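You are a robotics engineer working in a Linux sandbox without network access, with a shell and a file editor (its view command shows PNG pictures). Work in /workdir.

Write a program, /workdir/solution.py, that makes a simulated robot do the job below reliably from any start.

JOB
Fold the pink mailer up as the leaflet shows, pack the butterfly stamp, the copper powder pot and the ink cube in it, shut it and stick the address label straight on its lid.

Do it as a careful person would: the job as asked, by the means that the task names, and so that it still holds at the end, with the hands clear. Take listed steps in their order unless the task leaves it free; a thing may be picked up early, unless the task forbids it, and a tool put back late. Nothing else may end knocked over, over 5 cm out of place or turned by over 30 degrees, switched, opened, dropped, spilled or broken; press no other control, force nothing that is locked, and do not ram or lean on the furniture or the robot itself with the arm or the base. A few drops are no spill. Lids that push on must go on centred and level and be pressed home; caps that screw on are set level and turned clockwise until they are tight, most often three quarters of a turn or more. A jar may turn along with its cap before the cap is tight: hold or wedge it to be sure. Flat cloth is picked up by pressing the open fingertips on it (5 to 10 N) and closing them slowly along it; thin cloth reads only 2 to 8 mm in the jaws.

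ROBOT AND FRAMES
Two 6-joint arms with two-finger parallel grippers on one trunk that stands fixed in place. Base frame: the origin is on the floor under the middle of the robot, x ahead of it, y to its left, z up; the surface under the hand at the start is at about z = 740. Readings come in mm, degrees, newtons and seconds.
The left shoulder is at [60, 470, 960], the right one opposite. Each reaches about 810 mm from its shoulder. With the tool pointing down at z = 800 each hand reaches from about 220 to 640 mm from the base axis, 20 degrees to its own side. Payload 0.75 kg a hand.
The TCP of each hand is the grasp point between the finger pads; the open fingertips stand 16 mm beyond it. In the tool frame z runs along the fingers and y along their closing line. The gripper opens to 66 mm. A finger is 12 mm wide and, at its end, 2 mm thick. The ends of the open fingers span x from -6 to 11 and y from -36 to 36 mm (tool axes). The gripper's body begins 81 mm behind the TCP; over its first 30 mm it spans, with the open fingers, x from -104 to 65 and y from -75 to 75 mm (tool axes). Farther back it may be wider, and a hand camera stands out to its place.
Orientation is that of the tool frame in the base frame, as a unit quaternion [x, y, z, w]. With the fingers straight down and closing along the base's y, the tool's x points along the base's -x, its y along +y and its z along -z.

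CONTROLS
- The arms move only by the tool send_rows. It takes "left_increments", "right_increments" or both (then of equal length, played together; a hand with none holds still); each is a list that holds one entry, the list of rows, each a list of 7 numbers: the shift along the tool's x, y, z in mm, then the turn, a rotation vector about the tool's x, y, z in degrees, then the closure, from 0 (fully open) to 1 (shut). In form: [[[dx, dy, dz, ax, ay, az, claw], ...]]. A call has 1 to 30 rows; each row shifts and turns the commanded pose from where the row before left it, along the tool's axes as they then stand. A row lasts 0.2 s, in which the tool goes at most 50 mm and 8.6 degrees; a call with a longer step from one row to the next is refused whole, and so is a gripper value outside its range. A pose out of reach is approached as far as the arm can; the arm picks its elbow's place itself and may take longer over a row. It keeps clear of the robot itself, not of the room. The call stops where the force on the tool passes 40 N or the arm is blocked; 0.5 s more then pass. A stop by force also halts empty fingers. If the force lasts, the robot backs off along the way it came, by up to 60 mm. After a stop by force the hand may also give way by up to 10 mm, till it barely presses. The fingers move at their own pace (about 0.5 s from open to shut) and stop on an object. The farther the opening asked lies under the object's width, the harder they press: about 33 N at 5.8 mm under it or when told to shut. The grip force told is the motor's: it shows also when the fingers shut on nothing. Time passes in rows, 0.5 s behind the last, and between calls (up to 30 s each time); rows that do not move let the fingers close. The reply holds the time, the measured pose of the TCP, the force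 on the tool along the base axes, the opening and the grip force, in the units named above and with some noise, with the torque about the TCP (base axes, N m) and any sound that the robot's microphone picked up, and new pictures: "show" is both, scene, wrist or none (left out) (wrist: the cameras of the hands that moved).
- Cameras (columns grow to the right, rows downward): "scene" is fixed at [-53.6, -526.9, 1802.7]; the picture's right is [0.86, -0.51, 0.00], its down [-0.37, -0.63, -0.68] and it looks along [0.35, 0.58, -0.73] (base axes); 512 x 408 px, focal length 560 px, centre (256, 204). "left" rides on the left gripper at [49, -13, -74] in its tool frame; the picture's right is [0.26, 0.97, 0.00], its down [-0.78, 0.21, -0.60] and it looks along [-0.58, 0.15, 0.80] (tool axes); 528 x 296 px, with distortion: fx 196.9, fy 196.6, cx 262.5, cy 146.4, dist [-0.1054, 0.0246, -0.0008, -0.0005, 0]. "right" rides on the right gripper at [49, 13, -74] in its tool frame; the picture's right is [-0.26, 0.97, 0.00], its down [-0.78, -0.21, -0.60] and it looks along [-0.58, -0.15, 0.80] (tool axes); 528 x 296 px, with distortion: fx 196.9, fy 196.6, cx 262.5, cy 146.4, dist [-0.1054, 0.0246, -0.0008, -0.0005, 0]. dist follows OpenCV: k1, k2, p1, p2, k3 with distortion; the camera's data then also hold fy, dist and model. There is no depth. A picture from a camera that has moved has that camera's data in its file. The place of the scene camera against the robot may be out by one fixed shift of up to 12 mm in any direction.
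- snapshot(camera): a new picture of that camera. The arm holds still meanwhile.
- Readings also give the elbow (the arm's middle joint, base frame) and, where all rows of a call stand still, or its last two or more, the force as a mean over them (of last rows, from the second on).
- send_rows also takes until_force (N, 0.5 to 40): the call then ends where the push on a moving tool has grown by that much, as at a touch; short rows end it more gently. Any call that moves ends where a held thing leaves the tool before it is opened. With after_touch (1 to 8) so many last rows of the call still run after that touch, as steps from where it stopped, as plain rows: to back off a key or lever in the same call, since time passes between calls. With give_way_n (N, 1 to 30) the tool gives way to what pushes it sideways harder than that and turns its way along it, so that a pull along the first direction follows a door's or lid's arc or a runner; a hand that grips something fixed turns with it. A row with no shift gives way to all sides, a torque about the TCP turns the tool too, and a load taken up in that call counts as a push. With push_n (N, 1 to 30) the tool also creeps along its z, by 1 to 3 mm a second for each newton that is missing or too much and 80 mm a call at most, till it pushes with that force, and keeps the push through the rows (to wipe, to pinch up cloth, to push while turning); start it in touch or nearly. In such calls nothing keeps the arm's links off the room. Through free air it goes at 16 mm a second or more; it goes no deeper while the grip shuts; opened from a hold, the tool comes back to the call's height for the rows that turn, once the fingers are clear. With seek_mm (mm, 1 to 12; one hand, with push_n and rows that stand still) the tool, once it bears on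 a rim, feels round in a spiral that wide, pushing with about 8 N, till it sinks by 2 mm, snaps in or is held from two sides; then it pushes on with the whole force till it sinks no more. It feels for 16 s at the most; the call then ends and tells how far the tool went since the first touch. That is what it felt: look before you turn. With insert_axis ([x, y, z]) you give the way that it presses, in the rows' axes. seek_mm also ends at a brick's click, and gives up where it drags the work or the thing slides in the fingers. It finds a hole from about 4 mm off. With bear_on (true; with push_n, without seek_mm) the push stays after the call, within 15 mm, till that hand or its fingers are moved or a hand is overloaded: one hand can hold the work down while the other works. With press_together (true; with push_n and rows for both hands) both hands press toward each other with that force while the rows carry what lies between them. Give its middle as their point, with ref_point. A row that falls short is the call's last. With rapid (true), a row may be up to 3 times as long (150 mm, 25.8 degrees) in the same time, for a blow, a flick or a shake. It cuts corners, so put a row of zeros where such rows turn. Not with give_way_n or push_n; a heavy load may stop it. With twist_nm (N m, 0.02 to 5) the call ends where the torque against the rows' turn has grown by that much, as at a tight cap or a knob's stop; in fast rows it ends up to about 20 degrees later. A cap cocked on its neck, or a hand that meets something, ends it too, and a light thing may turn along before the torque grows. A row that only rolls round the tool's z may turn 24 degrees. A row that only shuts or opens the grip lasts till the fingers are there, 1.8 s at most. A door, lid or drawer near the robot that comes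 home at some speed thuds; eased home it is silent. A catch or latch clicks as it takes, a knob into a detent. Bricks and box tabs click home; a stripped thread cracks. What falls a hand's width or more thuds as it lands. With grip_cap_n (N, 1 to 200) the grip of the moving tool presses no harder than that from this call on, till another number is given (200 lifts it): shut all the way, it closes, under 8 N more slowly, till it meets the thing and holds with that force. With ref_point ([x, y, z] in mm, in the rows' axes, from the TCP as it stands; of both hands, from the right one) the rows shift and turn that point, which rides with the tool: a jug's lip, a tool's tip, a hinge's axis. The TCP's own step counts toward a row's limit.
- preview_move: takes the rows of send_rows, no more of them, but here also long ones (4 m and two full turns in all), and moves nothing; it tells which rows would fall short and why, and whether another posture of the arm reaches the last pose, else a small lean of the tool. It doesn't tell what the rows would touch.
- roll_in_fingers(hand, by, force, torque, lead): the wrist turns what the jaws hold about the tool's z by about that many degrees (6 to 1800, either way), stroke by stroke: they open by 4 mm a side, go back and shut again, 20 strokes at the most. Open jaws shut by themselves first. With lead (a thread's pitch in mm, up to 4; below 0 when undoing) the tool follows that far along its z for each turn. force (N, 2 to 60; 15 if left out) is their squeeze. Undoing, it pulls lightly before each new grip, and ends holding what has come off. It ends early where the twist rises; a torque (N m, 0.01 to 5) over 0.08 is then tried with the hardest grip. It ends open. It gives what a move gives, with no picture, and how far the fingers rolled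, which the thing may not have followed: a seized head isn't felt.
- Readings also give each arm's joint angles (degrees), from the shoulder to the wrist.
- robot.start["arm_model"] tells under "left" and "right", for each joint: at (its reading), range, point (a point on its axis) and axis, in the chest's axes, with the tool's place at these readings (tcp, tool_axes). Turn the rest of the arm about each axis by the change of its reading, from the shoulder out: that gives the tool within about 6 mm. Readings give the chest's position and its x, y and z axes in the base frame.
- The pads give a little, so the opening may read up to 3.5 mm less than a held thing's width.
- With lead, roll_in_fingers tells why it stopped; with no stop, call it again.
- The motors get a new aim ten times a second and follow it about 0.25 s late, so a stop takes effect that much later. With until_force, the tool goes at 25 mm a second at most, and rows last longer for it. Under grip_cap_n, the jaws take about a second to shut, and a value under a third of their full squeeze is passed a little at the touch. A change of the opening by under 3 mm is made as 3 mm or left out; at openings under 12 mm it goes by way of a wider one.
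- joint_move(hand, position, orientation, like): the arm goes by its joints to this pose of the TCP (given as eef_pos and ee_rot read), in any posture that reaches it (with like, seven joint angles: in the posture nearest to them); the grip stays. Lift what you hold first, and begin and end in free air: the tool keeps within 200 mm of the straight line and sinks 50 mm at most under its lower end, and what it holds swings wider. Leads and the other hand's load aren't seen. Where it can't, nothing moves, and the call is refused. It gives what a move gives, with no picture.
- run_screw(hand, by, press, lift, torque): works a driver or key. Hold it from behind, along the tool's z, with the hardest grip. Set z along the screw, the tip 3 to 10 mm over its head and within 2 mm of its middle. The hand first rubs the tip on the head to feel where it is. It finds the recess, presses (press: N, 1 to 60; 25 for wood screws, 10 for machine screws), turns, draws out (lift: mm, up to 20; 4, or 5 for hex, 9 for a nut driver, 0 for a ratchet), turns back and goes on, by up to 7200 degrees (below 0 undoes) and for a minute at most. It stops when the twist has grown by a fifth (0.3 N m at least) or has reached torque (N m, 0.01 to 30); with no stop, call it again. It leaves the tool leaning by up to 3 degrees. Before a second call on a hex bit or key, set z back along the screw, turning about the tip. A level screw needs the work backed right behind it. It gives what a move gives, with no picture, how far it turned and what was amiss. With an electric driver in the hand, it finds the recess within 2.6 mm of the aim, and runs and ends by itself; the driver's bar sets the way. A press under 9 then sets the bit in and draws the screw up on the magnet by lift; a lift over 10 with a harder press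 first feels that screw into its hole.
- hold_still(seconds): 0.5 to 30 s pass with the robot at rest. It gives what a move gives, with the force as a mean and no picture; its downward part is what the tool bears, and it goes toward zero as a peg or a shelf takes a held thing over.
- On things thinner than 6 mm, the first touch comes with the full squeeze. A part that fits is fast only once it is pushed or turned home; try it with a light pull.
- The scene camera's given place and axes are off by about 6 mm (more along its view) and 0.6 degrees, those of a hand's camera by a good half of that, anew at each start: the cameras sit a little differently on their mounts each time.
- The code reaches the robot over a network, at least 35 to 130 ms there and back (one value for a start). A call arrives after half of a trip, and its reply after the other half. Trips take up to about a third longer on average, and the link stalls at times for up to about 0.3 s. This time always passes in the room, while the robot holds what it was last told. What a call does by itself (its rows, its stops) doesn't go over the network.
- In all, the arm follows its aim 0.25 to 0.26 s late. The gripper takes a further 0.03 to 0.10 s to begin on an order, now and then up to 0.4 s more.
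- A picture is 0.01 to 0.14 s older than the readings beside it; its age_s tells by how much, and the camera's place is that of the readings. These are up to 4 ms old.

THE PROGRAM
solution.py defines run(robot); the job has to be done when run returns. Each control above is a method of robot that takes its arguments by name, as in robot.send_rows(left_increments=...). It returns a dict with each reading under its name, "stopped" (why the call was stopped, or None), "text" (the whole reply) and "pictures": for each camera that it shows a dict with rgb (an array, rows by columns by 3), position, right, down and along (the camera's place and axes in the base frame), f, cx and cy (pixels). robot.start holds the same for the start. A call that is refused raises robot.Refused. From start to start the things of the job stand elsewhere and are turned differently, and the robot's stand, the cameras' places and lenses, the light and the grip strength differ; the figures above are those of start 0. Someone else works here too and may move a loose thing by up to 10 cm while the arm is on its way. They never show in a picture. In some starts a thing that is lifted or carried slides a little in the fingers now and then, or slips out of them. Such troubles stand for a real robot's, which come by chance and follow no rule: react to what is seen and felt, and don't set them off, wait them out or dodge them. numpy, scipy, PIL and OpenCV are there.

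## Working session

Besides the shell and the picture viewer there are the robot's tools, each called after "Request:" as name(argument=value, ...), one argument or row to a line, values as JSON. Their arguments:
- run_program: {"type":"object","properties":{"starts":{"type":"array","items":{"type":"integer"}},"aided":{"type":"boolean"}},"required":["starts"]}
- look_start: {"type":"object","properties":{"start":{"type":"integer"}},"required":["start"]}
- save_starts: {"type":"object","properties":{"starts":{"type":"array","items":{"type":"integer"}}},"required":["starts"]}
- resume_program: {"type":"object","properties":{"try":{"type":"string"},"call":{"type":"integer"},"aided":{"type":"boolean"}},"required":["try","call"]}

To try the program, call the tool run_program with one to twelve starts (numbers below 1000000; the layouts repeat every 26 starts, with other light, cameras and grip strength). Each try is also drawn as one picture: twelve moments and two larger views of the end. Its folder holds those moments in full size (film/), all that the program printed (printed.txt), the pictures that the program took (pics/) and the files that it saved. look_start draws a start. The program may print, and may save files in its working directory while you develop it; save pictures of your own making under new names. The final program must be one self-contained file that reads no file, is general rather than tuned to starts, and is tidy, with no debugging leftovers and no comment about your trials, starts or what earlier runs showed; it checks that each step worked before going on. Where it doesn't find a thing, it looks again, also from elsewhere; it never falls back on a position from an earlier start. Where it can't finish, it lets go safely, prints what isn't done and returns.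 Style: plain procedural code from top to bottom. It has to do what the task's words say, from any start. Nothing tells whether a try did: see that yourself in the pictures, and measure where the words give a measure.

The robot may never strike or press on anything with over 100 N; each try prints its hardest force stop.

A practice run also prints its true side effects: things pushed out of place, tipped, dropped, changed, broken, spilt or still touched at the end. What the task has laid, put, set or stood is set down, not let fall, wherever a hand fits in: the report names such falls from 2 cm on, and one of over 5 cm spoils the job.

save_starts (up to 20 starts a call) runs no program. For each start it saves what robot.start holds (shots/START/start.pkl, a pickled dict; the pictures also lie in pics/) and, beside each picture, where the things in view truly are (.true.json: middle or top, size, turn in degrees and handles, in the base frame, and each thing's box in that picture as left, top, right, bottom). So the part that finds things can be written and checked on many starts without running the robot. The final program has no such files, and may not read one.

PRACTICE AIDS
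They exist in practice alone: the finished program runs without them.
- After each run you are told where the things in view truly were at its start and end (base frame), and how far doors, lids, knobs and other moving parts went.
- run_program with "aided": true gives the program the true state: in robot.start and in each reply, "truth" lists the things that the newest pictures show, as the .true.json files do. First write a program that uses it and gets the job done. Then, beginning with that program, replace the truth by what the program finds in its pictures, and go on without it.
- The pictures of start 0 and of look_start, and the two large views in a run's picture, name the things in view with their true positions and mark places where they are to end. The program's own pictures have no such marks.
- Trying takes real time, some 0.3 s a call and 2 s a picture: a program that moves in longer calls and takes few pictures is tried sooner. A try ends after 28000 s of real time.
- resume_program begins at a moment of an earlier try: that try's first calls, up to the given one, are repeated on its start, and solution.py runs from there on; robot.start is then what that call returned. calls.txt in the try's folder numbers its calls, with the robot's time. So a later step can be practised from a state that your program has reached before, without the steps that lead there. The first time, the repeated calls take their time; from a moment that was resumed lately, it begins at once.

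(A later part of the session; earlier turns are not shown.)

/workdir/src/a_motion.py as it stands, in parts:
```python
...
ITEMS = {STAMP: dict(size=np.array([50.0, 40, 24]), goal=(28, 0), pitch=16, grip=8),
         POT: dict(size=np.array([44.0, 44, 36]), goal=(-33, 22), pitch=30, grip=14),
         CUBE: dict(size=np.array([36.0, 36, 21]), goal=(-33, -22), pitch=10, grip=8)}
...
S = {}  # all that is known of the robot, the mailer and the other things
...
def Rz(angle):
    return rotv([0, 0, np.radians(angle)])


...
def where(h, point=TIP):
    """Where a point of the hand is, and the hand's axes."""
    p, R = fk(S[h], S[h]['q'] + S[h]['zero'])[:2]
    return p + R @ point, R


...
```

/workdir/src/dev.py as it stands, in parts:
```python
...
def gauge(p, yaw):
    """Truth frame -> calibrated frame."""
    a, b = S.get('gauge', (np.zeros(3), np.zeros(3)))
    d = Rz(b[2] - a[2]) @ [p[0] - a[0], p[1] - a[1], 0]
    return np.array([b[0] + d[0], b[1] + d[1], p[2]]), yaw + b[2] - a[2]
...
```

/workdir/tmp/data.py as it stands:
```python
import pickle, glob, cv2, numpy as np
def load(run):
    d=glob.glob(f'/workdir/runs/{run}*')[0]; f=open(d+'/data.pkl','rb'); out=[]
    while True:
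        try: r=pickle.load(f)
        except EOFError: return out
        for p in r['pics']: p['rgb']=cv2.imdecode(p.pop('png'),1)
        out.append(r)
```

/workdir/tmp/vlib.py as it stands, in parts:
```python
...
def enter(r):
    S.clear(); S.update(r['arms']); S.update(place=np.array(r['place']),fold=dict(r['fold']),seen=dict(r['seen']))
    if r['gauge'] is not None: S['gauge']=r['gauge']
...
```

```bash
cd /workdir && cat src/b_vision.py; cat mk.sh; cat tmp/ed.py
```

```text
# ---------------------------------------------------------------- vision
HALF = [(0, 252.7), (54, 252.7), (62.2, 249.6), (68, 244.6), (71.6, 238.2), (73.1, 231), (73.2, 205.9), (78.2, 205.9),
        (78.2, 198.9), (121.8, 183.7), (121.8, 150.1), (113.9, 136.4), (105.7, 124.9), (97.5, 116.4), (88, 109.7),
        (79, 106.7), (79, 105.3), (86, 105.3), (86, 103.3), (108.5, 101.5), (133.2, 87.2), (133.2, 58.6), (129.6, 54.4),
        (130, 53.2), (142.9, 53.2), (142.9, 49.5), (200.3, 46.2), (200.3, 9.2), (203.1, 7.2)]
HALF += [(x, -y) for x, y in HALF[:16:-1]] + [(11, -105.3), (9.5, -99.6), (5.5, -95.6), (0, -94.1)]


def edge_points(poly, step):
    P, N = [], []
    for a, b in zip(poly, poly[1:]):
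        L = np.linalg.norm(b - a)
        n = max(1, int(L / step))
        P += [a + (b - a) * (i + 0.5) / n for i in range(n)]
        N += [[(a - b)[1] / L, (b - a)[0] / L]] * n
    return np.array(P), np.array(N)


BLANK = np.array(HALF + [(-x, y) for x, y in HALF[-2::-1]], float)
RIM, RIM_NORMAL = edge_points(BLANK, 0.5)
RIM_TREE = cKDTree(RIM)


def cam_pose(pic):
    return np.array(pic['position'], float), square(np.array([pic['right'], pic['down'], pic['along']]).T)


def project(pic, q):
    z = np.maximum(q[..., 2], 1e-3)
    x, y = q[..., 0] / z, q[..., 1] / z
    if 'dist' in pic:
        k1, k2, p1, p2, _ = pic['dist']
        r2 = np.minimum(x * x + y * y, 6)
        k = 1 + k1 * r2 + k2 * r2 * r2
        x, y = x * k + 2 * p1 * x * y + p2 * (r2 + 2 * x * x), y * k + p1 * (r2 + 2 * y * y) + 2 * p2 * x * y
    return np.stack([pic['f'] * x + pic['cx'], pic.get('fy', pic['f']) * y + pic['cy']], -1)


def rays(pic, uv):
    uv = np.asarray(uv, float).reshape(-1, 2)
    x = xd = (uv[:, 0] - pic['cx']) / pic['f']
    y = yd = (uv[:, 1] - pic['cy']) / pic.get('fy', pic['f'])
    if 'dist' in pic:
        k1, k2, p1, p2, _ = pic['dist']
        for _ in range(20):
            r2 = x * x + y * y
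            k = 1 + k1 * r2 + k2 * r2 * r2
            x, y = (xd - 2 * p1 * x * y - p2 * (r2 + 2 * x * x)) / k, (yd - p1 * (r2 + 2 * y * y) - 2 * p2 * x * y) / k
    return np.stack([x, y, np.ones_like(x)], -1)


def dark_mask(rgb):
    """Where a picture shows the robot or something else that is dark and colourless."""
    return cv2.morphologyEx((~lit(rgb, 0.42) & (colours(rgb)[1] < 0.25) | ~lit(rgb, 0.25)).astype(np.uint8), cv2.MORPH_OPEN, np.ones((3, 3)))


def colours(rgb):
    """How pink and how red each pixel is, whatever its brightness."""
    L = np.log(cv2.GaussianBlur(rgb.astype(np.float32), (0, 0), 0.7) + 6)
    return L[..., 2] + 0.6 * L[..., 0] - 1.6 * L[..., 1], L[..., 0] - L[..., 1]


def card_colour(rgb):
    """The pinkness of the card in a picture that shows much of the flat blank."""
    pinkness = colours(rgb)[0][lit(rgb, 0.42)]
    return np.median(pinkness[pinkness > np.percentile(pinkness, 97) - 0.15])


def lit(rgb, share):
    v = cv2.GaussianBlur(rgb.max(-1).astype(np.float32), (0, 0), 0.7)
    return v > share * np.percentile(v, 85)


def card_share(rgb, level):
    """How much of each pixel is pink card; along its edges by the mix of the colours on either side."""
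    mix = cv2.GaussianBlur(rgb.astype(np.float32) @ np.float32([0.45, -1.45, 1]), (0, 0), 0.6)
    pinkness, redness = colours(rgb)
    pink = cv2.morphologyEx(((pinkness > level - 0.14) & (redness > 0.1) & lit(rgb, 0.25)).astype(np.uint8), cv2.MORPH_OPEN, np.ones((3, 3)))
    core, near = cv2.erode(pink, np.ones((3, 3))), cv2.dilate(pink, np.ones((7, 7)))
    rest = 1 - np.maximum(near, cv2.dilate(dark_mask(rgb), np.ones((5, 5))))
    high, low = [cv2.GaussianBlur(mix * w, (0, 0), 4) / (cv2.GaussianBlur(w.astype(np.float32), (0, 0), 4) + 1e-6) for w in (core, rest)]
    share = np.clip((mix - low) / np.maximum(high - low, 4), 0, 1) * near
    return np.maximum(share, cv2.erode(pink, np.ones((5, 5))))


def pink_edge(rgb, level):
    """Points on the outline of the card."""
    big = cv2.resize(card_share(rgb, level), None, fx=4, fy=4, interpolation=cv2.INTER_LINEAR) > 0.5
    lines = cv2.findContours(big.astype(np.uint8), cv2.RETR_EXTERNAL, cv2.CHAIN_APPROX_NONE)[0]
    uv = (np.vstack([[[0, 0]]] + [c[:, 0] for c in lines if cv2.contourArea(c) > 1000])[::8] + 0.5) / 4
    clear = cv2.erode(1 - dark_mask(rgb), np.ones((9, 9)), borderValue=0)
    return uv[clear[uv[:, 1].astype(int), uv[:, 0].astype(int)] > 0]


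def view(h):
    """A new picture of a hand's camera with the arm's readings."""
    pic = dict(S['robot'].snapshot(camera=h)['pictures'][h])
    c, C = cam_pose(pic)
    p, R = S[h]['read']
    pic.update(hand=h, q=S[h]['q'].copy(), seat=(R.T @ (c - p), R.T @ C))
    return pic


def camera(pic, zero=None, mount=None):
    arm = S[pic['hand']]
    zero = arm['zero'] if zero is None else zero
    mount = arm['mount'] if mount is None else mount
    p, R = fk(arm, pic['q'] + zero)[:2]
    return p + R @ (pic['seat'][0] + mount[:3]), R @ rotv(mount[3:]) @ pic['seat'][1]


def make_panels():
    """Each panel: its parent, a point on its crease, the direction it lies in, and its outline on the flat blank."""
    def both(half):
        return half + [(-u, v) for u, v in half[::-1]]
    ear = [(84.8, 53.4), (129.6, 54.4), (133.2, 58.6), (133.2, 87.2), (108.5, 101.5), (84.8, 103.3)]
    panels = {
        'base': (None, (0, 51.5), (0, -1), both([(88.2, -51.5), (88.2, 51.5)])),
        'front': ('base', (0, -51.5), (0, -1), both([(84.8, -51.5), (86, -105.3), (11, -105.3), (9.5, -99.6), (5.5, -95.6), (1, -94.1)])),
        'back': ('base', (0, 51.5), (0, 1), both([(84.8, 51.5), (86, 105.0)])),
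        'lid': ('back', (0, 104.6), (0, 1), both([(78.6, 104.6), (78.2, 205.4)])),
        'tuck': ('lid', (0, 204.7), (0, 1), both([(73.2, 204.7), (73.1, 231), (71.6, 238.2), (68, 244.6), (62.2, 249.6), (54, 252.7)]))}
    for h, s in SIDE.items():
        for name, parent, crease, outline in (
                ('front ear', 'front', 84.8, [(u, -v) for u, v in ear]),
                ('back ear', 'back', 84.8, ear),
                ('outer', 'base', 88.2, [(88.2, -53.2), (142.2, -53.2), (142.2, 53.2), (88.2, 53.2)]),
                ('top', h + ' outer', 141.25, [(141.25, -49.5), (148.1, -49.2), (148.1, 49.2), (141.25, 49.5)]),
                ('inner', h + ' top', 148.1, [(148.1, -49.2), (200.3, -46.2), (200.3, -9.2), (203.1, -7.2), (203.1, 7.2),
                                              (200.3, 9.2), (200.3, 46.2), (148.1, 49.2)]),
                ('wing', 'lid', 76.8, [(76.8, 106.3), (88, 109.7), (97.5, 116.4), (105.7, 124.9), (113.9, 136.4), (121.8, 150.1),
                                       (121.8, 183.7), (76.8, 199.4)])):
            panels[h + ' ' + name] = (parent, (s * crease, 0), (s, 0), [(s * u, v) for u, v in outline])
    return panels


PANELS = make_panels()
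INDEX = {name: 3 + i for i, name in enumerate(PANELS)}  # the mailer's parameters are x, y, yaw and its creases' angles
NOISE = 12.0
PANEL_EDGE = {name: np.pad(edge_points(np.array(panel[3] + panel[3][:1], float), 3)[0], ((0, 0), (0, 1))) for name, panel in PANELS.items()}


def panel_frames(fold, place):
    """For each panel the turn and shift that take its flat (u, v, 0) to the base frame."""
    frames = {None: (Rz(place[2]), np.array([place[0], place[1], TABLE + CARD / 2]))}
    for name, (parent, crease, out, _) in PANELS.items():
        R, t = frames[parent]
        Q = rotv(np.radians(fold.get(name, 0.0)) * np.array([out[1], -out[0], 0]))
        c = np.array([crease[0], crease[1], 0])
        frames[name] = R @ Q, t + R @ (c - Q @ c)
    del frames[None]
    return frames


def panel_masks(outline):
    """A panel on the flat blank, one pixel a millimetre with u = v = 0 at (210, 110), softened for each coarseness."""
    fine = np.zeros((370 * 8, 420 * 8), np.uint8)
    cv2.fillPoly(fine, [np.int32(np.round((np.array(outline) + [210.5, 110.5]) * 8 - 0.5))], 255)
    mask = cv2.resize(fine, (420, 370), interpolation=cv2.INTER_AREA).astype(np.float32) / 255
    return {k: cv2.GaussianBlur(mask, (0, 0), 0.8 * k) for k in (1, 2, 4)}


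PANEL_MASKS = {name: panel_masks(panel[3]) for name, panel in PANELS.items()}


def shrunk(image, k):
    return cv2.resize(image, None, fx=1 / k, fy=1 / k, interpolation=cv2.INTER_AREA)


def read_card(pic):
    """A picture at coarseness 1, 2 and 4, with each pixel's ray, weight and weighted share of card."""
    card = card_share(pic['rgb'], S[pic['hand']]['pink'])
    weight = 1 - cv2.dilate(dark_mask(pic['rgb']), np.ones((5, 5))).astype(np.float32)
    rows, columns = card.shape
    D = rays(pic, np.mgrid[:columns, :rows].T + 0.5).reshape(rows, columns, 3).astype(np.float32)
    return {k: dict(pic, k=k, pose=camera(pic), rays=shrunk(D, k), weight=shrunk(weight, k), card=shrunk(card * weight, k)) for k in (1, 2, 4)}


def draw_mailer(pic, frames):
    """The share of card that each pixel would show."""
    c, C = pic['pose']
    card = np.zeros_like(pic['card'])
    for name, (R, t) in frames.items():
        uv = project(pic, (PANEL_EDGE[name][::4] @ R.T + t - c) @ C) / pic['k']
        (x0, y0), (x1, y1) = np.maximum([uv.min(0) - 4, uv.max(0) + 5], 0).astype(int)
        box, eye = np.s_[y0:y1, x0:x1], (R.T @ (c - t)).astype(np.float32)
        if card[box].size and abs(eye[2]) > CARD:
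            D = cv2.transform(pic['rays'][box], R.T @ C)
            k = -eye[2] / (D[..., 2] + 1e-9)
            card[box] += (k > 0) * cv2.remap(PANEL_MASKS[name][pic['k']], eye[0] + 210 + k * D[..., 0], eye[1] + 110 + k * D[..., 1], cv2.INTER_LINEAR)
    return np.minimum(card, 1)


def unlike(views, x, k, blur=0.8):
    """Pixel by pixel, how the mailer with place and angles x differs from the pictures."""
    frames = panel_frames(dict(zip(PANELS, x[3:])), x[:3])
    return k * np.concatenate([cv2.GaussianBlur(draw_mailer(v[k], frames) * v[k]['weight'] - v[k]['card'], (0, 0), blur).ravel() for v in views])


def cost(r, x, prior):
    return r @ r + NOISE * np.log1p(((x - prior[0]) / prior[1]) ** 2).sum()


def scan(views, x, prior, i, grid):
    """The best of x and of its variants that have the values of a grid from index i on."""
    options = [x] + [np.r_[x[:i], values, x[i + np.size(values):]] for values in grid]
    return min(options, key=lambda y: cost(unlike(views, y, 4), y, prior))


def refine(views, x, prior, free, k, rounds, blur=0.8):
    """Damped Gauss-Newton steps on some of the parameters, each drawn toward what is expected of it."""
    r = unlike(views, x, k, blur)
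    for _ in range(rounds):
        J = np.array([unlike(views, x + k * e, k, blur) - unlike(views, x - k * e, k, blur) for e in np.eye(len(x))[free]]) / (2 * k)
        pull = (NOISE / (prior[1] ** 2 + (x - prior[0]) ** 2))[free]
        step = np.zeros(len(x))
        step[free] = -np.linalg.solve(J @ J.T + np.diag(pull + 0.02), J @ r + pull * (x - prior[0])[free])
        options = [(r, x)] + [(unlike(views, x + f * step, k, blur), x + f * step) for f in (0.4, 1, 2)]
        r, better = min(options, key=lambda option: cost(*option, prior))
        x, change = better, np.abs(better - x).max()
        if change < 0.25 * k:
            break
    return x


def fit_place(views, x, prior, reach=100):
    x = scan(views, x, prior, 0, x[:2] + reach * np.mgrid[-1:1:9j, -1:1:9j].reshape(2, -1).T)
    x = scan(views, x, prior, 2, x[2] + np.arange(-40, 41, 8))
    return refine(views, x, prior, [0, 1, 2], 4, 8, 1.5)


def fit_creases(views, x, prior, creases):
    """Try each crease at all angles; the three of a side go together."""
    for name in creases:
        grid = np.arange(0, 31, 5) if name == 'base' else np.arange(-40, 131, 8)
        if name.endswith('outer'):
            grid = [(a, min(0.7 * b, 90), max(0.3 * b, b - 90)) for a in range(0, 91, 10) for b in range(0, 181, 20)]
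        if not name.endswith(('top', 'inner')):
            x = scan(views, x, prior, INDEX[name], grid)
    return x


def believed(creases=()):
    """The mailer's place and angles as last known, and how far each may be out."""
    return np.r_[S['place'], [S['fold'][name] for name in PANELS]], np.r_[15, 15, 6, [15 if name in creases else 2 for name in PANELS]]


def confirmed(views, x):
    """The share of the mailer's outline that the pictures fill with card."""
    drawn = [draw_mailer(v[2], panel_frames(dict(zip(PANELS, x[3:])), x[:3])) for v in views]
    return sum(np.sum(d * v[2]['card']) for d, v in zip(drawn, views)) / (sum(np.sum(d * v[2]['weight']) for d, v in zip(drawn, views)) + 30)


def fit_mailer(views, creases):
    """The parameters of the mailer that explain the pictures best; the creases named may have moved far."""
    prior = believed(creases)
    starts = prior[0], fit_creases(views, prior[0], prior, creases)
    options = [fit_creases(views, fit_place(views, x, prior), prior, creases) for x in starts[:1 + np.any(starts[0] != starts[1])]]
    x = min(options, key=lambda y: cost(unlike(views, y, 4), y, prior))
    free = [0, 1, 2] + [INDEX[name] for name in PANELS if name in creases or name not in S['latched'] + ['base']]
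    for k, rounds in ((4, 4), (2, 3), (1, 2)):
        x = refine(views, x, prior, free, k, rounds)
    return x


def locate(hands):
    """Measure the mailer's place and the creases that are being worked on with the cameras of some hands."""
    views = [read_card(view(h)) for h in hands]
    x = fit_mailer(views, S['creases'])
    if confirmed(views, x) < 0.6:
        return False
    S['place'] = np.r_[x[:2], wrap(x[2])]
    S['fold'].update({name: x[INDEX[name]] for name in S['creases']})
    S['fold']['base'] = max(S['fold']['base'], 0)
    return True


def find_blank():
    """Find the flat blank anywhere in front of the robot."""
    pics = [view(h) for h in HANDS]
    for pic in pics:
        S[pic['hand']]['pink'] = card_colour(pic['rgb'])
    views, prior = [read_card(pic) for pic in pics], believed()
    x = scan(views, prior[0], prior, 0, np.mgrid[240:561:40, -200:241:40, -180:180:20].reshape(3, -1).T)
    x = fit_place(views, x, prior, 40)
    S['place'] = np.r_[x[:2], wrap(x[2])]
    return confirmed(views, x) > 0.6


def on_blank(pic, c, C, place):
    D = pic['rays'] @ C.T
    t = (TABLE + CARD - c[2]) / np.minimum(D[:, 2], -1e-2)
    P = (c + D * t[:, None] - [place[0], place[1], 0]) @ Rz(place[2])
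    return P[:, :2], t * np.linalg.norm(pic['rays'], axis=1) / pic['f']


def fit_camera(pic, place):
    """Pose of the camera from the outline of the flat blank, and its information matrix."""
    c, C = camera(pic)
    x = np.zeros(6)
    W = np.diag([15.0 ** -2] * 3 + [0.08 ** -2] * 3)
    steps = np.diag([1e-2] * 3 + [1e-4] * 3)
    for scale in (14, 12, 10, 8, 6, 4, 3, 2, 2, 1.5, 1, 1, 1, 1):
        P, px = on_blank(pic, c + x[:3], rotv(x[3:]) @ C, place)
        d, j = RIM_TREE.query(P)
        r = ((P - RIM[j]) * RIM_NORMAL[j]).sum(1) / px
        J = np.stack([((on_blank(pic, c + (x + e)[:3], rotv((x + e)[3:]) @ C, place)[0] - P) * RIM_NORMAL[j]).sum(1) / px / e.max()
                      for e in steps], 1)
        w = 1 / (1 + (d / px / scale) ** 2) ** 2 / scale ** 2 / 2
        H = J.T @ (J * w[:, None])
        x -= np.linalg.solve(H + W, J.T @ (w * r) + W @ x)
    return c + x[:3], rotv(x[3:]) @ C, H, int(np.sum(d / px < 1))


def calibrate(pics):
    """Joint zeros, camera mounts and the blank's place from pictures of the flat blank."""
    seen, prior = [], believed()
    for h in HANDS:
        S[h]['pink'] = np.median([card_colour(pic['rgb']) for pic in pics if pic['hand'] == h])
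    for pic in pics:
        place = fit_place([read_card(pic)], prior[0], prior, 60)[:3]
        pic['rays'] = rays(pic, pink_edge(pic['rgb'], S[pic['hand']]['pink']))
        c, C, H, count = fit_camera(pic, place)
        noise = np.linalg.inv(H + 1e-6 * np.eye(6)) + np.diag([0.6 ** 2] * 3 + [0.003 ** 2] * 3)
        if count > 80:
            seen.append((pic, c - np.r_[place[:2], 0], C, place[2], np.linalg.cholesky(np.linalg.inv(noise)).T))
    if any(sum(pic['hand'] == h for pic, *_ in seen) < 4 for h in HANDS):
        return False
    spread = np.r_[np.tile(np.r_[np.radians([1, 0.6, 0.6, 2.5, 2.5, 2.5]), [4] * 3, np.radians([0.3] * 3)], 2), 40, 40, 8]

    def misfit(x):
        x, out = x * spread, [x]
        place = S['place'] + x[24:]
        for pic, c, C, yaw, L in seen:
            k, Y = 12 * HANDS.index(pic['hand']), Rz(place[2] - yaw)
            c1, C1 = camera(pic, x[k:k + 6], x[k + 6:k + 12])
            out.append(L @ np.r_[c1 - Y @ c - np.r_[place[:2], 0], logr(C1 @ (Y @ C).T)])
        return np.concatenate(out)

    fit = least_squares(misfit, np.zeros(27), loss='soft_l1', f_scale=2.0)
    S['chi'] = np.sqrt(2 * fit.cost / len(fit.fun)), len(seen)
    if fit.cost > 2 * len(fit.fun):
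        return False
    x = fit.x * spread
    for k, h in enumerate(HANDS):
        S[h]['zero'], S[h]['mount'] = x[12 * k:12 * k + 6], x[12 * k + 6:12 * k + 12]
    S['place'] += x[24:]
    return True


def patch(x0, x1, y0, y1):
    return [(x0, y0), (x1, y0), (x1, y1), (x0, y1)]


def ring(radius):
    return [(radius * cos(a), radius * sin(a)) for a in range(0, 360, 10)]


WING = [(1, 1), (7, 12.5), (12, 15.5), (17, 16.3), (20.5, 12.5), (19.5, 6.5), (15.2, 0), (16.4, -7), (15, -13.3), (9.7, -16.3), (4.5, -13), (1, -4),
        (5, -12.3), (9.7, -14.5), (13.3, -12), (14.4, -6.7), (13.3, 0), (17.5, 7), (18.5, 12), (16.3, 14.4), (12, 14.3), (7.3, 11.8)]
WOOD, SHADE, INK = (160, 125, 78), (105, 62, 72), (45, 42, 38)
# each thing from above: the radius that is compared, the grounds it may lie on, and its coloured shapes
LOOKS = {STAMP: (32, (WOOD, SHADE), [((190, 162, 110), patch(-25, 25, -20, 20)), ((145, 122, 84), ring(8)), (INK, patch(-1.4, 1.4, -7, 5)),
                                     (INK, WING), (INK, [(-x, y) for x, y in WING])]),
         POT: (28, (WOOD, SHADE), [((55, 55, 56), ring(22))]),
         CUBE: (26, (WOOD, SHADE), [((190, 186, 176), patch(-18, 18, -3, 18)), ((95, 93, 88), patch(-14, 14, 3, 11)), ((80, 120, 165), patch(-18, 18, -18, -3))]),
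         LABEL: (58, ((60, 62, 66), (215, 145, 160)), [((225, 225, 222), patch(-35, 35, -45, 45)), ((150, 150, 150), patch(-30, 28, 31, 40)),
                                                     ((195, 195, 193), patch(-30, 10, -7, 25)), ((125, 125, 125), patch(-24, 24, -35, -18))])}
SURE = {STAMP: 0.45, POT: 0.58, CUBE: 0.5, LABEL: 0.68}


def tones(rgb):
    L = np.log(rgb.astype(np.float32) + 15)
    return L @ np.float32([[0.2, 2, 0], [0.6, -2, -1.2], [0.2, 0, 1.2]])


def pattern(name, ground, yaw, step):
    """The tones of a thing on a ground, less their mean, with pixels `step` mm wide, and the disc that they fill."""
    radius, _, shapes = LOOKS[name]
    n = radius // step
    rgb = np.full((8 * n, 8 * n, 3), ground, np.uint8)
    for colour, outline in shapes:
        cv2.fillPoly(rgb, [np.int32(np.round(np.array(outline) @ Rz(yaw)[:2, :2].T * 4 / step + 4 * n - 0.5))], colour)
    T = tones(cv2.GaussianBlur(shrunk(rgb, 4), (0, 0), 0.8))
    disc = (np.hypot(*np.mgrid[-n:n, -n:n] + 0.5) < n).astype(np.float32)
    return (T - T[disc > 0].mean(0)) * disc[..., None], disc


def from_above(pic, middle, yaw, half):
    """The level plane round a point as the picture shows it, one pixel a millimetre."""
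    c, C = camera(pic)
    P = middle + np.pad(np.mgrid[-half:half, -half:half].T + 0.5, ((0, 0), (0, 0), (0, 1))) @ Rz(yaw).T
    return cv2.remap(pic['rgb'], np.float32(project(pic, (P - c) @ C) - 0.5), None, cv2.INTER_LINEAR, borderMode=cv2.BORDER_REPLICATE)


def likeness(product, variance, T):
    """The correlation of a pattern with an image; faint contrast counts for less."""
    return product / np.sqrt((np.maximum(variance, 0) + 0.1 * np.sum(T ** 2)) * np.sum(T ** 2))


def in_sight(pic, middle, half):
    """Which points of a level grid, 2 mm fine, a picture shows from steeply above."""
    c, C = camera(pic)
    D = middle - c + np.pad(np.mgrid[-half:half + 1:2, -half:half + 1:2].T, ((0, 0), (0, 0), (0, 1)))
    uv = project(pic, D @ C)
    return (np.hypot(D[..., 0], D[..., 1]) < -1.4 * D[..., 2]) & (uv > 10).all(-1) & (uv < np.array(pic['rgb'].shape[1::-1]) - 10).all(-1)


def match(pic, name, middle, half):
    """How well a thing's top is matched in a picture within `half` of a point, and its middle and turn there."""
    radius, grounds, _ = LOOKS[name]
    image, shown = tones(shrunk(from_above(pic, middle, 0, half + radius), 2)), in_sight(pic, middle, half)
    disc = pattern(name, grounds[0], 0, 2)[1]
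    total = sum(cv2.matchTemplate(image[..., i], disc, cv2.TM_CCORR) ** 2 for i in range(3))
    variance = cv2.matchTemplate((image ** 2).sum(-1), disc, cv2.TM_CCORR) - total / disc.sum()
    options = []
    for ground in grounds:
        for yaw in range(0, 1 if name == POT else 360, 12):
            T = pattern(name, ground, yaw, 2)[0]
            _, value, _, corner = cv2.minMaxLoc(shown * likeness(cv2.matchTemplate(image, T, cv2.TM_CCORR), variance, T))
            options.append((value, corner, yaw, ground))
    value, corner, yaw, ground = max(options)
    T, disc = pattern(name, ground, 0, 1)

    def mismatch(x):
        seen = tones(from_above(pic, np.r_[x[:2], middle[2]], x[2], radius))[disc > 0]
        return -likeness(np.sum(seen * T[disc > 0]), np.sum((seen - seen.mean(0)) ** 2), T)

    x = np.r_[middle[:2] + 2 * np.array(corner) - half, yaw]
    fit = minimize(mismatch, x, method='Nelder-Mead', options=dict(initial_simplex=x + np.eye(4, 3) * [2, 2, 6], xatol=0.1, fatol=1e-3))
    return min(-fit.fun, value + 0.2), np.r_[fit.x[:2], middle[2]], fit.x[2]


def spot(name, h, top=None):
    """Look for a thing round a point, by default where it was last seen."""
    score, *seen = match(view(h), name, S['seen'][name][0] if top is None else top, 110)
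    if score > SURE[name]:
        S['seen'][name] = tuple(seen)
    return score > SURE[name]


#!/bin/bash
# mk.sh [upto] [checkpoint] : dev build
cd /workdir; cat src/a_motion.py src/b_vision.py src/c_job.py src/dev.py > solution.py
[ -n "$1" ] && echo "UPTO = $1" >> solution.py
if [ -n "$2" ]; then echo "CK = '$(base64 -w0 $2)'" >> solution.py; python3 -c "import pickle,sys; d=pickle.load(open('$2','rb')); print('resume at call', d['n'])"; fi
python3 -m py_compile solution.py
import re
def load(n): return open('/workdir/src/%s.py'%n).read()
def save(n,s): open('/workdir/src/%s.py'%n,'w').write(s)
def rep(s,a,b):
    assert s.count(a)==1,(s.count(a),a); return s.replace(a,b)
def fn(s,name,new):
    """replace a top-level function"""
    m=re.search(r'^def %s\(.*?(?=^\S|\Z)'%name,s[:],re.S|re.M) 
    i=s.index('def %s('%name) if s.startswith('def %s('%name) else s.index('\ndef %s('%name)+1
    m=re.compile(r'^\S',re.M).search(s,s.index('\n',i)+1); j=m.start() if m else len(s)
    return s[:i]+(new.strip('\n')+'\n\n\n' if new.strip() else '')+s[j:]
```

```bash
cd /workdir && cat src/dev.py; cat tmp/n.sh; ls runs | tail -12
```

```text
# ================================================================ development hooks
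import pickle, sys, os, time
np.set_printoptions(precision=1, suppress=True, linewidth=200)
CK, UPTO, USE = None, None, set()
NAMES = {'front wall': 'front', 'back wall': 'back', 'tuck flap': 'tuck', 'lid': 'lid'}
for _h in HANDS:
    NAMES.update({_h + ' outer wall': _h + ' outer', _h + ' wall top': _h + ' top', _h + ' inner wall': _h + ' inner', _h + ' lid wing': _h + ' wing',
                  _h + ' front ear': _h + ' front ear', _h + ' back ear': _h + ' back ear'})
def short(n):
    for a, b in {'left ': 'L', 'right ': 'R', 'front ear': 'fe', 'back ear': 'be', 'front': 'F', 'back': 'B', 'outer': 'out', 'inner': 'in', 'base': 'T'}.items():
        n = n.replace(a, b)
    return n
def note(*a):
    if 'MOCK' not in globals():
        with open('notes.txt', 'a') as f:
            print('%4d' % S['robot'].n, *a, file=f)
def dump(name, rec):
    if 'MOCK' not in globals():
        with open(name, 'ab') as f:
            pickle.dump(rec, f)
def local(h, point=TIP):
    return ((where(h, point)[0] - at(0, 0, 0)) @ Rz(S['place'][2])).round(1)
def callers():
    f, names = sys._getframe(1), []
    while f:
        names.append('%s:%d' % (f.f_code.co_name, f.f_lineno) if f.f_back and f.f_back.f_code.co_name == 'counted' else f.f_code.co_name); f = f.f_back
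    return '<'.join(n for n in names[:names.index('counted')] if n not in ('take', 'play', 'send', 'g', 'check', 'send_rows', '<dictcomp>')) if 'counted' in names else ''
class Counter:
    def __init__(s, robot, n=0):
        s.robot, s.n, s.start, s.Refused, s.truth = robot, n, robot.start, robot.Refused, {}
    def __getattr__(s, k):
        f = getattr(s.robot, k)
        def g(*a, **kw):
            s.n += 1
            r = f(*a, **kw)
            if k == 'snapshot':
                s.truth = {t['name']: t for t in r.get('truth', [])}
            return r
        return g
_take = take
def take(reply):
    _take(reply)
    if 'cmd' in S['left'] and 'MOCK' not in globals():
        extra = [x for x in reply.get('text', '').split('\n') if not re.match(r'(left|right)[_ ]|t:|chest|truth|stops so far', x) and 'picture' not in x]
        if extra:
            note('TEXT', str(extra)[:200])
        rec = dict(n=S['robot'].n, t=reply['t'], by=callers())
        for h in HANDS:
            a = S[h]
            Y = Rz(S['place'][2]) if 'place' in S else np.eye(3)
            rec[h] = dict(q=a['q'].copy(), aim=a['aim'].copy(), press=a['press'], F=np.array(reply[h + '_wrist_force']) @ Y, w=a['width'],
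                          off=(where(h)[0] - aimed(h)[0]) @ Y, tip=local(h) if 'place' in S else where(h)[0])
        dump('log.pkl', rec)
    return reply
_view, PICS = view, []
def view(h):
    pic = _view(h)
    pic['truth'], pic['n'] = S['robot'].truth, S['robot'].n
    pic['others'] = {k: (S[k]['q'].copy(), S[k]['width']) for k in HANDS}
    PICS.append(pic)
    return pic
def gauge(p, yaw):
    """Truth frame -> calibrated frame."""
    a, b = S.get('gauge', (np.zeros(3), np.zeros(3)))
    d = Rz(b[2] - a[2]) @ [p[0] - a[0], p[1] - a[1], 0]
    return np.array([b[0] + d[0], b[1] + d[1], p[2]]), yaw + b[2] - a[2]
def true_state(T):
    fold = {NAMES[n[12:]]: t['now'] for n, t in T.items() if n[12:] in NAMES and 'now' in t}
    t = T.get('pink mailer')
    if t is None:
        return None, fold
    yaws = [t['yaw']]
    for n, k in (('right outer wall', 90), ('left outer wall', -90), ('front wall', 180), ('back wall', 0)):
        w = T.get('pink mailer ' + n)
        if w:
            a = np.degrees(np.arctan2(w['axis'][1], w['axis'][0])) + k
            yaws.append(t['yaw'] + (a - t['yaw'] + 90) % 180 - 90)
    yaw = np.mean(yaws)
    fold['base'] = t['tilt']
    p, yaw = gauge(np.array(t['centre']) - 51.5 * (1 - cos(t['tilt'])) * heading(yaw + 90), yaw)
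    return np.r_[p[:2], yaw], fold
def scene_truth():
    S['robot'].snapshot(camera='scene')
    return S['robot'].truth
def describe(place, fold):
    return '%s %s' % (np.round(place), ' '.join('%s=%.0f' % (short(n), a) for n, a in fold.items() if abs(a) > 1.5))
def packed_pic(pic):
    return dict({k: v for k, v in pic.items() if k not in ('rgb', 'rays')}, png=cv2.imencode('.png', pic['rgb'])[1])
def context():
    return dict(n=S['robot'].n, by=callers(), arms={h: {k: v for k, v in S[h].items()} for h in HANDS}, gauge=S.get('gauge'), place=np.copy(S.get('place')), fold=dict(S['fold']), seen=dict(S['seen']))
REAL = {k: globals().get(k) for k in ('locate', 'spot', 'match', 'find_blank', 'calibrate', 'confirmed')}
LAST = {}
def confirmed(views, x):
    LAST['hit'] = REAL['confirmed'](views, x)
    return LAST['hit']
def locate(hands):
    if 'MOCK' in globals():
        S['fold']['back'] = max(S['fold']['back'], 36 * (S['fold']['back'] > 31))
        return True
    PICS.clear()
    ctx, before = context(), S['place'].copy()
    ok = REAL['locate'](hands)
    pics = list(PICS)
    T = {}
    for p in pics:
        T.update(p['truth'])
    if T and any(n not in true_state(T)[1] for n in ['base'] + S['creases']):
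        T = dict(scene_truth(), **T)
    place, fold = true_state(T)
    dump('data.pkl', dict(ctx, kind='locate', creases=tuple(S['creases']), latched=list(S['latched']), pics=[packed_pic(p) for p in pics], T=T))
    err = (S['place'] - place) if place is not None else None
    note(describe(S['place'], fold or S['fold']), '| moved', (S['place'] - before).round(), 'err', err if err is None else np.r_[err[:2].round(), wrap(err[2])],
         *['%s~%.0f' % (short(n), S['fold'][n]) for n in S['creases'] if n not in fold or abs(fold[n] - S['fold'][n]) > 5],
         '' if LAST['hit'] > 0.8 else 'HIT %.2f' % LAST['hit'], '|', callers().split('<')[-1])
    return ok
def probe(tag):
    if 'MOCK' in globals() or 'gauge' not in S:
        return
    T = scene_truth()
    place, fold = true_state(T)
    note('  probe %-7s' % tag, describe(place - S['place'] if place is not None else 0, fold), '|',
         *['%s off %s w%.1f' % (h[0], ((where(h)[0] - aimed(h)[0]) @ Rz(S['place'][2])).round(), S[h]['width']) for h in HANDS], 'CLICK' * S['clicked'])
def true_thing(T, name):
    t = T[name]
    return gauge(np.array(t['centre']) + [0, 0, t['size'][2] / 2], t['yaw'])
def match(pic, name, middle, half):
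    if 'MOCK' in globals():
        return (1,) + S['seen'].get(name, true_thing(S['first'], name))
    out = REAL['match'](pic, name, middle, half)
    dump('data.pkl', dict(context(), kind='match', name=name, middle=middle, half=half, out=out, pics=[packed_pic(pic)], T=pic['truth']))
    text = ''
    if name in pic['truth']:
        top, yaw = true_thing(pic['truth'], name)
        text = 'err %s %.0f tilt %.0f' % ((out[1] - top).round(), 0 if name == POT else wrap(out[2] - yaw), pic['truth'][name]['tilt'])
    note('match', name.split()[-1], half, '%.2f' % out[0], out[1].round(), '%.0f' % out[2], text, 'in box', ((out[1] - at(0, 0)) @ Rz(S['place'][2])).round(), '%.1f' % wrap(out[2] - S['place'][2]))
    return out
def find_blank():
    T = {t['name']: t for t in S['robot'].start.get('truth', [])}
    S.pop('gauge', None)
    if 'MOCK' in globals():
        S['first'], S['place'] = T, true_state(T)[0]
        return True
    PICS.clear()
    ok = REAL['find_blank']()
    for p in PICS:
        T.update(p['truth'])
    dump('data.pkl', dict(context(), kind='overview', pics=[packed_pic(p) for p in PICS], T=T))
    S['first'] = T
    note('blank', S['place'], 'true', true_state(T)[0], 'hit %.2f' % LAST['hit'])
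    return ok
def calibrate(pics):
    if 'MOCK' in globals():
        return True
    T = pics[-1]['truth'] if 'pink mailer' in pics[-1]['truth'] else S['first']
    dump('data.pkl', dict(context(), kind='survey', pics=[packed_pic(p) for p in pics], T=T))
    true = true_state(T)[0]
    ok = REAL['calibrate'](pics)
    if true is not None:
        S['gauge'] = true, S['place'].copy()
    note('gauge', None if true is None else S['place'] - true, 'chi', S.get('chi'), ok)
    return ok
_attempt = attempt
def run(robot):
    first, t0 = 0, time.time()
    if CK:
        import base64
        d = pickle.loads(base64.b64decode(CK))
        S.clear(); S.update(d['S']); first = d['k'] + 1
        S['robot'] = Counter(robot, d['n'])
    else:
        setup(Counter(robot))
    for k, (what, tries, S['creases'], act, *args) in list(enumerate(steps()))[first:]:
        count = [0]
        def counted(*a):
            count[0] += 1
            return act(*a)
        note('== %d %s' % (k, what))
        try:
            attempt(what, counted, *args, tries=tries)
        except Failed as e:
            print('FAILED step %d %s at call %d: %s' % (k, e, S['robot'].n, describe(S.get('place', 0), S['fold'])))
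            return
        if count[0] > 1 + (act in (turn_blank, fold_back_wall)):
            print('step %d (%s) took %d tries' % (k, what, count[0]))
        if 'MOCK' not in globals():
            keep = {a: v for a, v in S.items() if a not in ('robot', 'reply')}
            pickle.dump(dict(S=keep, k=k, n=S['robot'].n), open('ck_%02d.pkl' % k, 'wb'))
        if k == UPTO:
            break
    print('ended after step %d, call %d, %.0f s real' % (k, S['robot'].n, time.time() - t0))
#!/bin/bash
# n.sh run a b : notes between steps a and b
awk -v a=$2 -v b=$3 '/== /{k=$3} k>=a && k<=b' /workdir/runs/$1/notes.txt | sed -e 's/| unknown.*|/|/' -e 's/TEXT ..stopped in/STOP/' -e 's/: the force on the tool passed its limit at//' -e 's/(the readings.*//' -e 's/  */ /g' -e 's/\. / /g' -e 's/\.\]/]/g' | cut -c1-${4:-190}
066_start19
066_start22
066_start23
066_start7
067_start0
067_start1
067_start10
067_start16
067_start19
067_start22
067_start23
067_start3
```

```bash
cd /workdir && cp -r src tmp/src_067 && cat tmp/vlib.py | head -40; tmp/n.sh 067_start10 19 21 170
```

```text
import sys, pickle, glob, time, numpy as np, cv2
sys.path.insert(0,'/workdir/tmp')
from data import load as load_run
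G={'__name__':'sol'}
src=''.join(open('/workdir/src/%s.py'%n).read() for n in ('a_motion','b_vision','c_job','dev'))
exec(compile(src,'sol','exec'),G)
globals().update({k:v for k,v in G.items() if not k.startswith('__')})
def enter(r):
    S.clear(); S.update(r['arms']); S.update(place=np.array(r['place']),fold=dict(r['fold']),seen=dict(r['seen']))
    if r['gauge'] is not None: S['gauge']=r['gauge']
def truths(D):
    """best guess of the true place and fold at each locate record"""
    out={}; last={}
    for i,r in enumerate(D):
        if r['kind']!='locate': continue
        enter(r); place,fold=true_state(r['T'])
        out[i]=(place if place is not None else r['place'], dict(r['fold'],**fold), set(fold))
    return out
def mont(items,cols,out,sc=1):
    ims=[]
    for t,im in items:
        im=np.ascontiguousarray(im[...,::-1]); im=cv2.resize(im,None,fx=sc,fy=sc,interpolation=cv2.INTER_AREA if sc<1 else cv2.INTER_NEAREST); cv2.putText(im,t,(4,14),0,0.5,(0,255,255),1); ims.append(im)
    H=max(i.shape[0] for i in ims);W=max(i.shape[1] for i in ims)
    ims=[cv2.copyMakeBorder(i,0,H-i.shape[0],0,W-i.shape[1],0) for i in ims]
    while len(ims)%cols: ims.append(ims[0]*0)
    cv2.imwrite(out,np.vstack([np.hstack(ims[i:i+cols]) for i in range(0,len(ims),cols)]))
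RUNS=sorted(d.split('/')[-2] for d in glob.glob('/workdir/runs/*/data.pkl'))
 389 == 19 pack the butterfly stamp
 398 [406 4 -89] Rtop=81 Ltop=94 Lfe=89 Rout=90 Rin=98 Lout=90 Lin=85 | moved [ 1 -1 1] err [-1 1 0.2] | pack:1675
 405 match stamp 110 0.53 [594 354 764] 270 err [-4 6 0] 0 tilt 0 in box [-349 190 24] -1.0
 416 [406 2 -89] Ltop=94 Lin=85 Rtop=81 F=89 Rout=90 B=90 | moved [-1 -2 -0] err [-1 -1 0.2] | pack:1681
 428 match stamp 110 0.71 [409 -27 767] 180 err [ 1 0 -0] -0 tilt 0 in box [29 3 27] -90.3
 429 == 20 pack the copper powder pot
 432 [411 -29 -85] Rtop=81 Ltop=94 Rin=98 Rout=90 Lout=90 F=90 | moved [ 5 -31 5] err [-0 1 0.4] | pack:1675
 449 [407 7 -90] Rtop=81 Ltop=94 Rout=90 Rin=98 Lout=90 Lin=85 | moved [2 2 0] err [-0 2 0] | pack:1675
 457 match pot 110 0.86 [478 271 776] 5 err [-4 2 0] 0 tilt 0 in box [-263 73 36] 94.3
 466 [407 6 -90] Ltop=94 Lout=90 Lin=85 Rtop=81 F=90 Rout=90 | moved [-0 -2 0] err [-1 -0 0] | pack:1681
 478 match pot 110 0.40 [306 -76 779] 21 err [-111 -121 -4] 0 tilt 87 in box [ 81 -101 39] 110.3
 488 match pot 270 0.46 [413 465 776] -9 err [ -4 420 -7] 0 tilt 87 in box [-459 10 36] 80.9
 488 match pot 270 0.47 [418 63 776] 3 err [ 2 19 -7] 0 tilt 87 in box [-57 12 36] 92.7
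 488 match pot 270 0.32 [668 190 776] 2 err [251 146 -7] 0 tilt 87 in box [-183 263 36] 91.4
 490 match pot 110 0.33 [474 -14 776] 4 err [ 57 -59 -7] 0 tilt 87 in box [20 67 36] 93.8
 497 match pot 270 0.47 [412 301 776] 2 err [ -5 256 -7] 0 tilt 87 in box [-295 7 36] 91.6
 497 match pot 270 0.43 [558 334 776] -5 err [141 289 -7] 0 tilt 87 in box [-327 154 36] 84.5
 497 match pot 270 0.44 [670 339 776] 9 err [254 294 -7] 0 tilt 87 in box [-331 266 36] 98.4
 499 match pot 110 0.39 [468 222 776] 6 err [ 51 177 -7] 0 tilt 87 in box [-216 62 36] 95.9
 506 match pot 270 0.44 [413 370 776] 8 err [ -4 326 -7] 0 tilt 87 in box [-365 9 36] 97.7
 506 match pot 270 0.42 [557 358 776] -4 err [140 313 -7] 0 tilt 87 in box [-351 152 36] 85.8
 506 match pot 270 0.42 [668 357 776] 1 err [251 312 -7] 0 tilt 87 in box [-349 264 36] 90.3
 512 match pot 270 0.47 [404 148 776] 4 err [-13 104 -7] 0 tilt 87 in box [-143 -1 36] 93.3
 512 match pot 270 0.37 [ 552 -139 776] 3 err [ 135 -184 -7] 0 tilt 87 in box [146 144 36] 92.7
 512 match pot 270 0.35 [637 201 776] -2 err [220 156 -7] 0 tilt 87 in box [-193 232 36] 88.1
 514 match pot 110 0.36 [414 66 776] 1 err [-3 21 -7] 0 tilt 87 in box [-60 8 36] 91.0
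 516 == 21 pack the ink cube
 520 [388 15 -93] Ltop=94 Rtop=81 Lout=90 Lin=85 Rout=90 Rin=98 | moved [-19 9 -3] err [-1 1 0.6] | pack:1675
 526 match cube 110 0.77 [526 414 761] 48 err [-4 6 0] 1 tilt 0 in box [-406 117 21] 141.1
 534 [387 13 -93] Ltop=94 Lout=90 Lin=85 Rtop=81 F=90 Rout=90 | moved [-0 -1 0] err [-1 -1 0.6] | pack:1681
 544 match cube 110 0.61 [361 56 764] -5 err [-0 -0 0] 0 tilt 0 in box [-42 -29 24] 88.5
```

```bash
cd /workdir && cat dev/mock.py; cat tmp/log.py
```

```text
"""Kinematic stand-in: python3 dev/mock.py START...; checks reach and clearances only."""
import sys, pickle, json, glob, numpy as np, os, cv2
from scipy.spatial.transform import Rotation
src=''.join(open('/workdir/src/%s.py'%n).read() for n in ('a_motion','b_vision','c_job','dev'))
V=int(os.environ.get('V',0))
def one(sn):
    start=pickle.load(open(f'/workdir/shots/{sn}/start.pkl','rb'))
    T={}
    for f in glob.glob(f'/workdir/shots/{sn}/pics/*.true.json'):
        for t in json.load(open(f))['things']: T[t['name']]=t
    start['truth']=list(T.values())
    G={'__name__':'sol'}; exec(compile(src,'solution.py','exec'),G); S=G['S']
    GRID={}
    for n,(_,_,_,o) in G['PANELS'].items():
        o=np.array(o,np.float32); g=[(u,v,0) for u in np.arange(o[:,0].min(),o[:,0].max(),9) for v in np.arange(o[:,1].min(),o[:,1].max(),9) if cv2.pointPolygonTest(o,(float(u),float(v)),False)>0]
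        GRID[n]=np.array(g+[(*p,0) for p in G['edge_points'](np.vstack([o,o[:1]]),6)[0]])
    out=[]; seenbad={}
    class R:
        Refused=RuntimeError
        def __init__(s): s.start=start; s.r=dict(start,text='t: 0 click'); s.n=0; s.pics=0
        def send_rows(s,**k):
            s.n+=1; r=dict(s.r)
            for h in ('left','right'):
                rows=k.get(h+'_increments')
                if not rows: continue
                assert len(rows[0])<=30
                for w in rows[0]: assert np.linalg.norm(w[:3])<=50 and np.linalg.norm(w[3:6])<=8.6 and 0<=w[6]<=1
                arm=S[h]; q=arm['aim']; p,Rm=G['fk'](arm,q)[:2]
                r[h+'_eef_pos']=list(p); r[h+'_ee_rot']=list(Rotation.from_matrix(Rm).as_quat()); r[h+'_joint angles']=list(np.insert(np.degrees(q),2,0))
                by=G['callers'](); w=66*(1-rows[0][-1][6]); n=len(rows[0])
                if w<0.1 and ('pinch' in by or 'fold_wing' in by or 0<s.r[h+'_gripper_width']==2.5): w=2.5
                if w<0.1 and ('roll_side' in by or 'latch' in by): w=8.4
                if w<0.1 and ('pick_up' in by and by.startswith('grip') or S['carrying'] and h=='left'): w=40
                r[h+'_gripper_width']=w
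            r['t']+=0.2*n+0.5; s.r=r; return r
        def snapshot(s,camera): s.pics+=1; return dict(s.r,pictures=start['pictures'])
    play=G['play']
    def checked(paths,free=False,**kw):
        for h,path in paths.items():
            o=G['other'](h); worst={}
            po,Ro=G['fk'](S[o],S[o]['aim'])[:2]; Bo=G['hand_balls'](o,S[o]['opening']); Po=po+Bo[:,:3]@Ro.T
            frames=G['panel_frames'](S['fold'],S['place']) if 'place' in S and V>1 else {}; keep=[2,3]+list(range(6,18))
            by=G['callers']().replace('checked<','')
            last=S[h]['aim']
            for i,(q,w,_) in enumerate(path):
                if len(paths)>1: po,Ro=G['fk'](S[o],paths[o][i][0])[:2]; Po=po+Bo[:,:3]@Ro.T
                p,Rm=G['fk'](S[h],q)[:2]
                B=G['hand_balls'](h,w); P=p+B[:,:3]@Rm.T
                d={'stand':(np.hypot(np.maximum(P[:,0]-180,0),np.maximum(P[:,2]-833,0))-B[:,3]).min()-6,'table':(P[8:,2]-740-B[8:,3]).min(),
                   'jump':25-np.degrees(np.abs(q-last).max()),'q6':175-abs(np.degrees(q[5]))}
                last=q
                d['other']=(np.linalg.norm(P[:,None]-Po,axis=2)-B[:,3:]-Bo[:,3]).min()
                if 'far' in S: d['leaflet']=(S['far']+15-(P[:,0]+B[:,3]-0.6*(P[:,2]-740)))[np.abs(P[:,1]-T['pink mailer']['centre'][1])<230].min(initial=99)
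                for n in S['seen']:
                    if not(('pack' in by or 'clear_space' in by) and n==cur[0] or 'label' in by and n=='address label'): d[n.split()[-1]]=(G['gap'](P,[n])-B[:,3]).min()
                for n,(Q,t) in frames.items():
                    if n!='base': d[n]=(np.linalg.norm((GRID[n]@Q.T+t)[:,None]-P[keep],axis=2)-B[keep,3]).min()+3
                for k,v in d.items(): worst[k]=min(worst.get(k,99),v)
            if V and worst['jump']<3: print(by,np.degrees([S[h]['aim']]+[x[0] for x in path])[:,3:].round().tolist())
            for k,v in worst.items():
                if v<3 and not (k=='stamp' and v>-1):
                    kk=(by.split('<')[-1] if V else by.split('<')[-1].split(':')[0],h[0],k); seenbad[kk]=min(seenbad.get(kk,99),round(v))
        return play(paths,free,**kw)
    G['play']=checked
    cur=[None]; pick=G['pick_up']
    def pick_up(name):
        cur[0]=name
        if 'clear_space' in G['callers'](): out.append('MOVE '+name.split()[-1])
        return pick(name)
    G['pick_up']=pick_up
    mr=G['make_room']
    def make_room(h,stage):
        mr(h,stage); out.append('%s(%d,%d|%d)'%(G['short'](stage).replace('left','L').replace('right','R'),*S['place'][:2],G['best_place'](stage)[1]))
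    G['make_room']=make_room
    att=G['attempt']
    def attempt(what,act,*a,tries):
        def named(*b): return act(*b)
        return att(what,act,*a,tries=tries)
    G['MOCK']=True
    def callers():
        f,names=sys._getframe(1),[]
        while f:
            names.append('%s:%d'%(f.f_code.co_name,f.f_lineno) if f.f_back and f.f_back.f_code.co_name=='counted' else f.f_code.co_name); f=f.f_back
        return '<'.join(n for n in names[:names.index('counted')] if n not in ('take','play','send','g','checked','send_rows','<dictcomp>')) if 'counted' in names else ''
    G['callers']=callers
    rb=R(); G['print']=lambda *a: out.append('\n   !! '+' '.join(map(str,a))[:150]) if not a[0].startswith('ended') else None
    G['run'](rb)
    print('%2d'%sn,' '.join(out),'calls',rb.n,'t',round(rb.r['t']))
    if seenbad: print('     ',', '.join('%s %s %s %d'%(*k,v) for k,v in seenbad.items()))
os.chdir('/workdir/tmp')
for a in sys.argv[1:]: one(int(a))
import pickle,sys,glob,numpy as np
d=glob.glob(f'/workdir/runs/{sys.argv[1]}*')[0]
f=open(d+'/log.pkl','rb'); a,b=int(sys.argv[2]),int(sys.argv[3]); hs=sys.argv[4:] or ['left','right']
def s(v): return '%4.0f %4.0f %4.0f'%tuple(v)
while True:
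    try: r=pickle.load(f)
    except EOFError: break
    if a<=r['n']<=b: print(r['n'],*['| %s %s off %s P%2.0f F %s w%2.0f'%(h[0],s(r[h]['tip']),s(r[h]['off']),r[h]['press'],s(r[h]['F']),r[h]['w']) for h in hs],'<'.join(r['by'].split('<')[-2:]))
```

```bash
cd /workdir && cat > tmp/s1.py <<'E'
from vlib import *
import glob
for run in sorted(glob.glob('/workdir/runs/06[4-7]*/data.pkl')):
    name=run.split('/')[-2]
    D=load_run(name)
    for r in D:
        if r['kind']=='locate' and 'pack' in r['by'] and r['arms']['left']['width']<55 and r['arms']['left']['width']>28:
            enter(r)
            p,R=where('left')
            for n in ITEMS:
                if n in r['T']:
                    t=r['T'][n]; c=gauge(np.array(t['centre']),t['yaw'])[0]
                    if np.linalg.norm(c-p)<60:
                        print(name,n.split()[-1],((c-p)@Rz(S['place'][2])).round(),'tilt',t['tilt'],'w',S['left']['width'])
E
cd tmp && python3 s1.py 2>&1 | tail -40
```

```text
065_start0 stamp [-1. -5.  4.] tilt 0 w 39.2
065_start0 pot [-1. -6.  5.] tilt 0 w 41.8
065_start0 cube [-1. -4.  2.] tilt 0 w 35.5
065_start15 stamp [-0. -5.  6.] tilt 1 w 39.1
065_start15 pot [ 1. -8.  5.] tilt 1 w 41.4
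065_start15 cube [ 0. -3. -1.] tilt 0 w 35.3
065_start16 stamp [1. 1. 8.] tilt 1 w 39.2
065_start16 pot [ 0. -5.  2.] tilt 0 w 42.9
065_start2 stamp [ 1. -2.  4.] tilt 0 w 39.1
065_start2 pot [ 0. -7.  5.] tilt 1 w 41.2
065_start2 cube [-0. -2.  3.] tilt 0 w 35.5
065_start5 stamp [ 2. -2.  8.] tilt 1 w 49.1
065_start5 pot [ 2. -4.  6.] tilt 0 w 41.3
065_start5 cube [1. 1. 4.] tilt 1 w 35.5
065_start8 stamp [-1. -3.  3.] tilt 0 w 49.2
065_start8 pot [-2. -6.  2.] tilt 0 w 42.6
065_start8 cube [-1. -2.  3.] tilt 0 w 35.4
066_start14 stamp [ 1. -2.  6.] tilt 0 w 39.0
066_start14 pot [ 1. -9.  4.] tilt 1 w 41.4
066_start14 cube [ 1. -1.  4.] tilt 0 w 35.4
066_start7 stamp [-0. -1.  4.] tilt 0 w 49.2
066_start7 pot [-1. -6.  4.] tilt 0 w 42.8
066_start7 cube [ 1. -1.  3.] tilt 0 w 35.2
067_start1 stamp [ 1. -0. -3.] tilt 4 w 39.1
067_start1 pot [-1. -4.  4.] tilt 1 w 42.8
067_start1 cube [ 1. -0. -3.] tilt 1 w 35.1
067_start10 stamp [ 1. -0. -3.] tilt 4 w 39.1
067_start10 pot [-1. -4.  4.] tilt 1 w 42.8
067_start10 cube [ 1. -0. -3.] tilt 1 w 35.1
067_start16 stamp [ 1. -0.  8.] tilt 0 w 49.1
067_start16 pot [ 1. -3.  4.] tilt 1 w 42.9
067_start16 cube [1. 2. 6.] tilt 0 w 35.4
067_start22 stamp [-1. -2.  6.] tilt 0 w 39.1
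067_start22 pot [-1. -5.  4.] tilt 1 w 41.5
067_start22 cube [-1. -1. -1.] tilt 0 w 35.3
067_start23 stamp [ 3. -0.  6.] tilt 1 w 39.1
067_start23 pot [ 3. -5.  7.] tilt 0 w 41.1
067_start23 cube [ 3. -2.  4.] tilt 0 w 35.4
```

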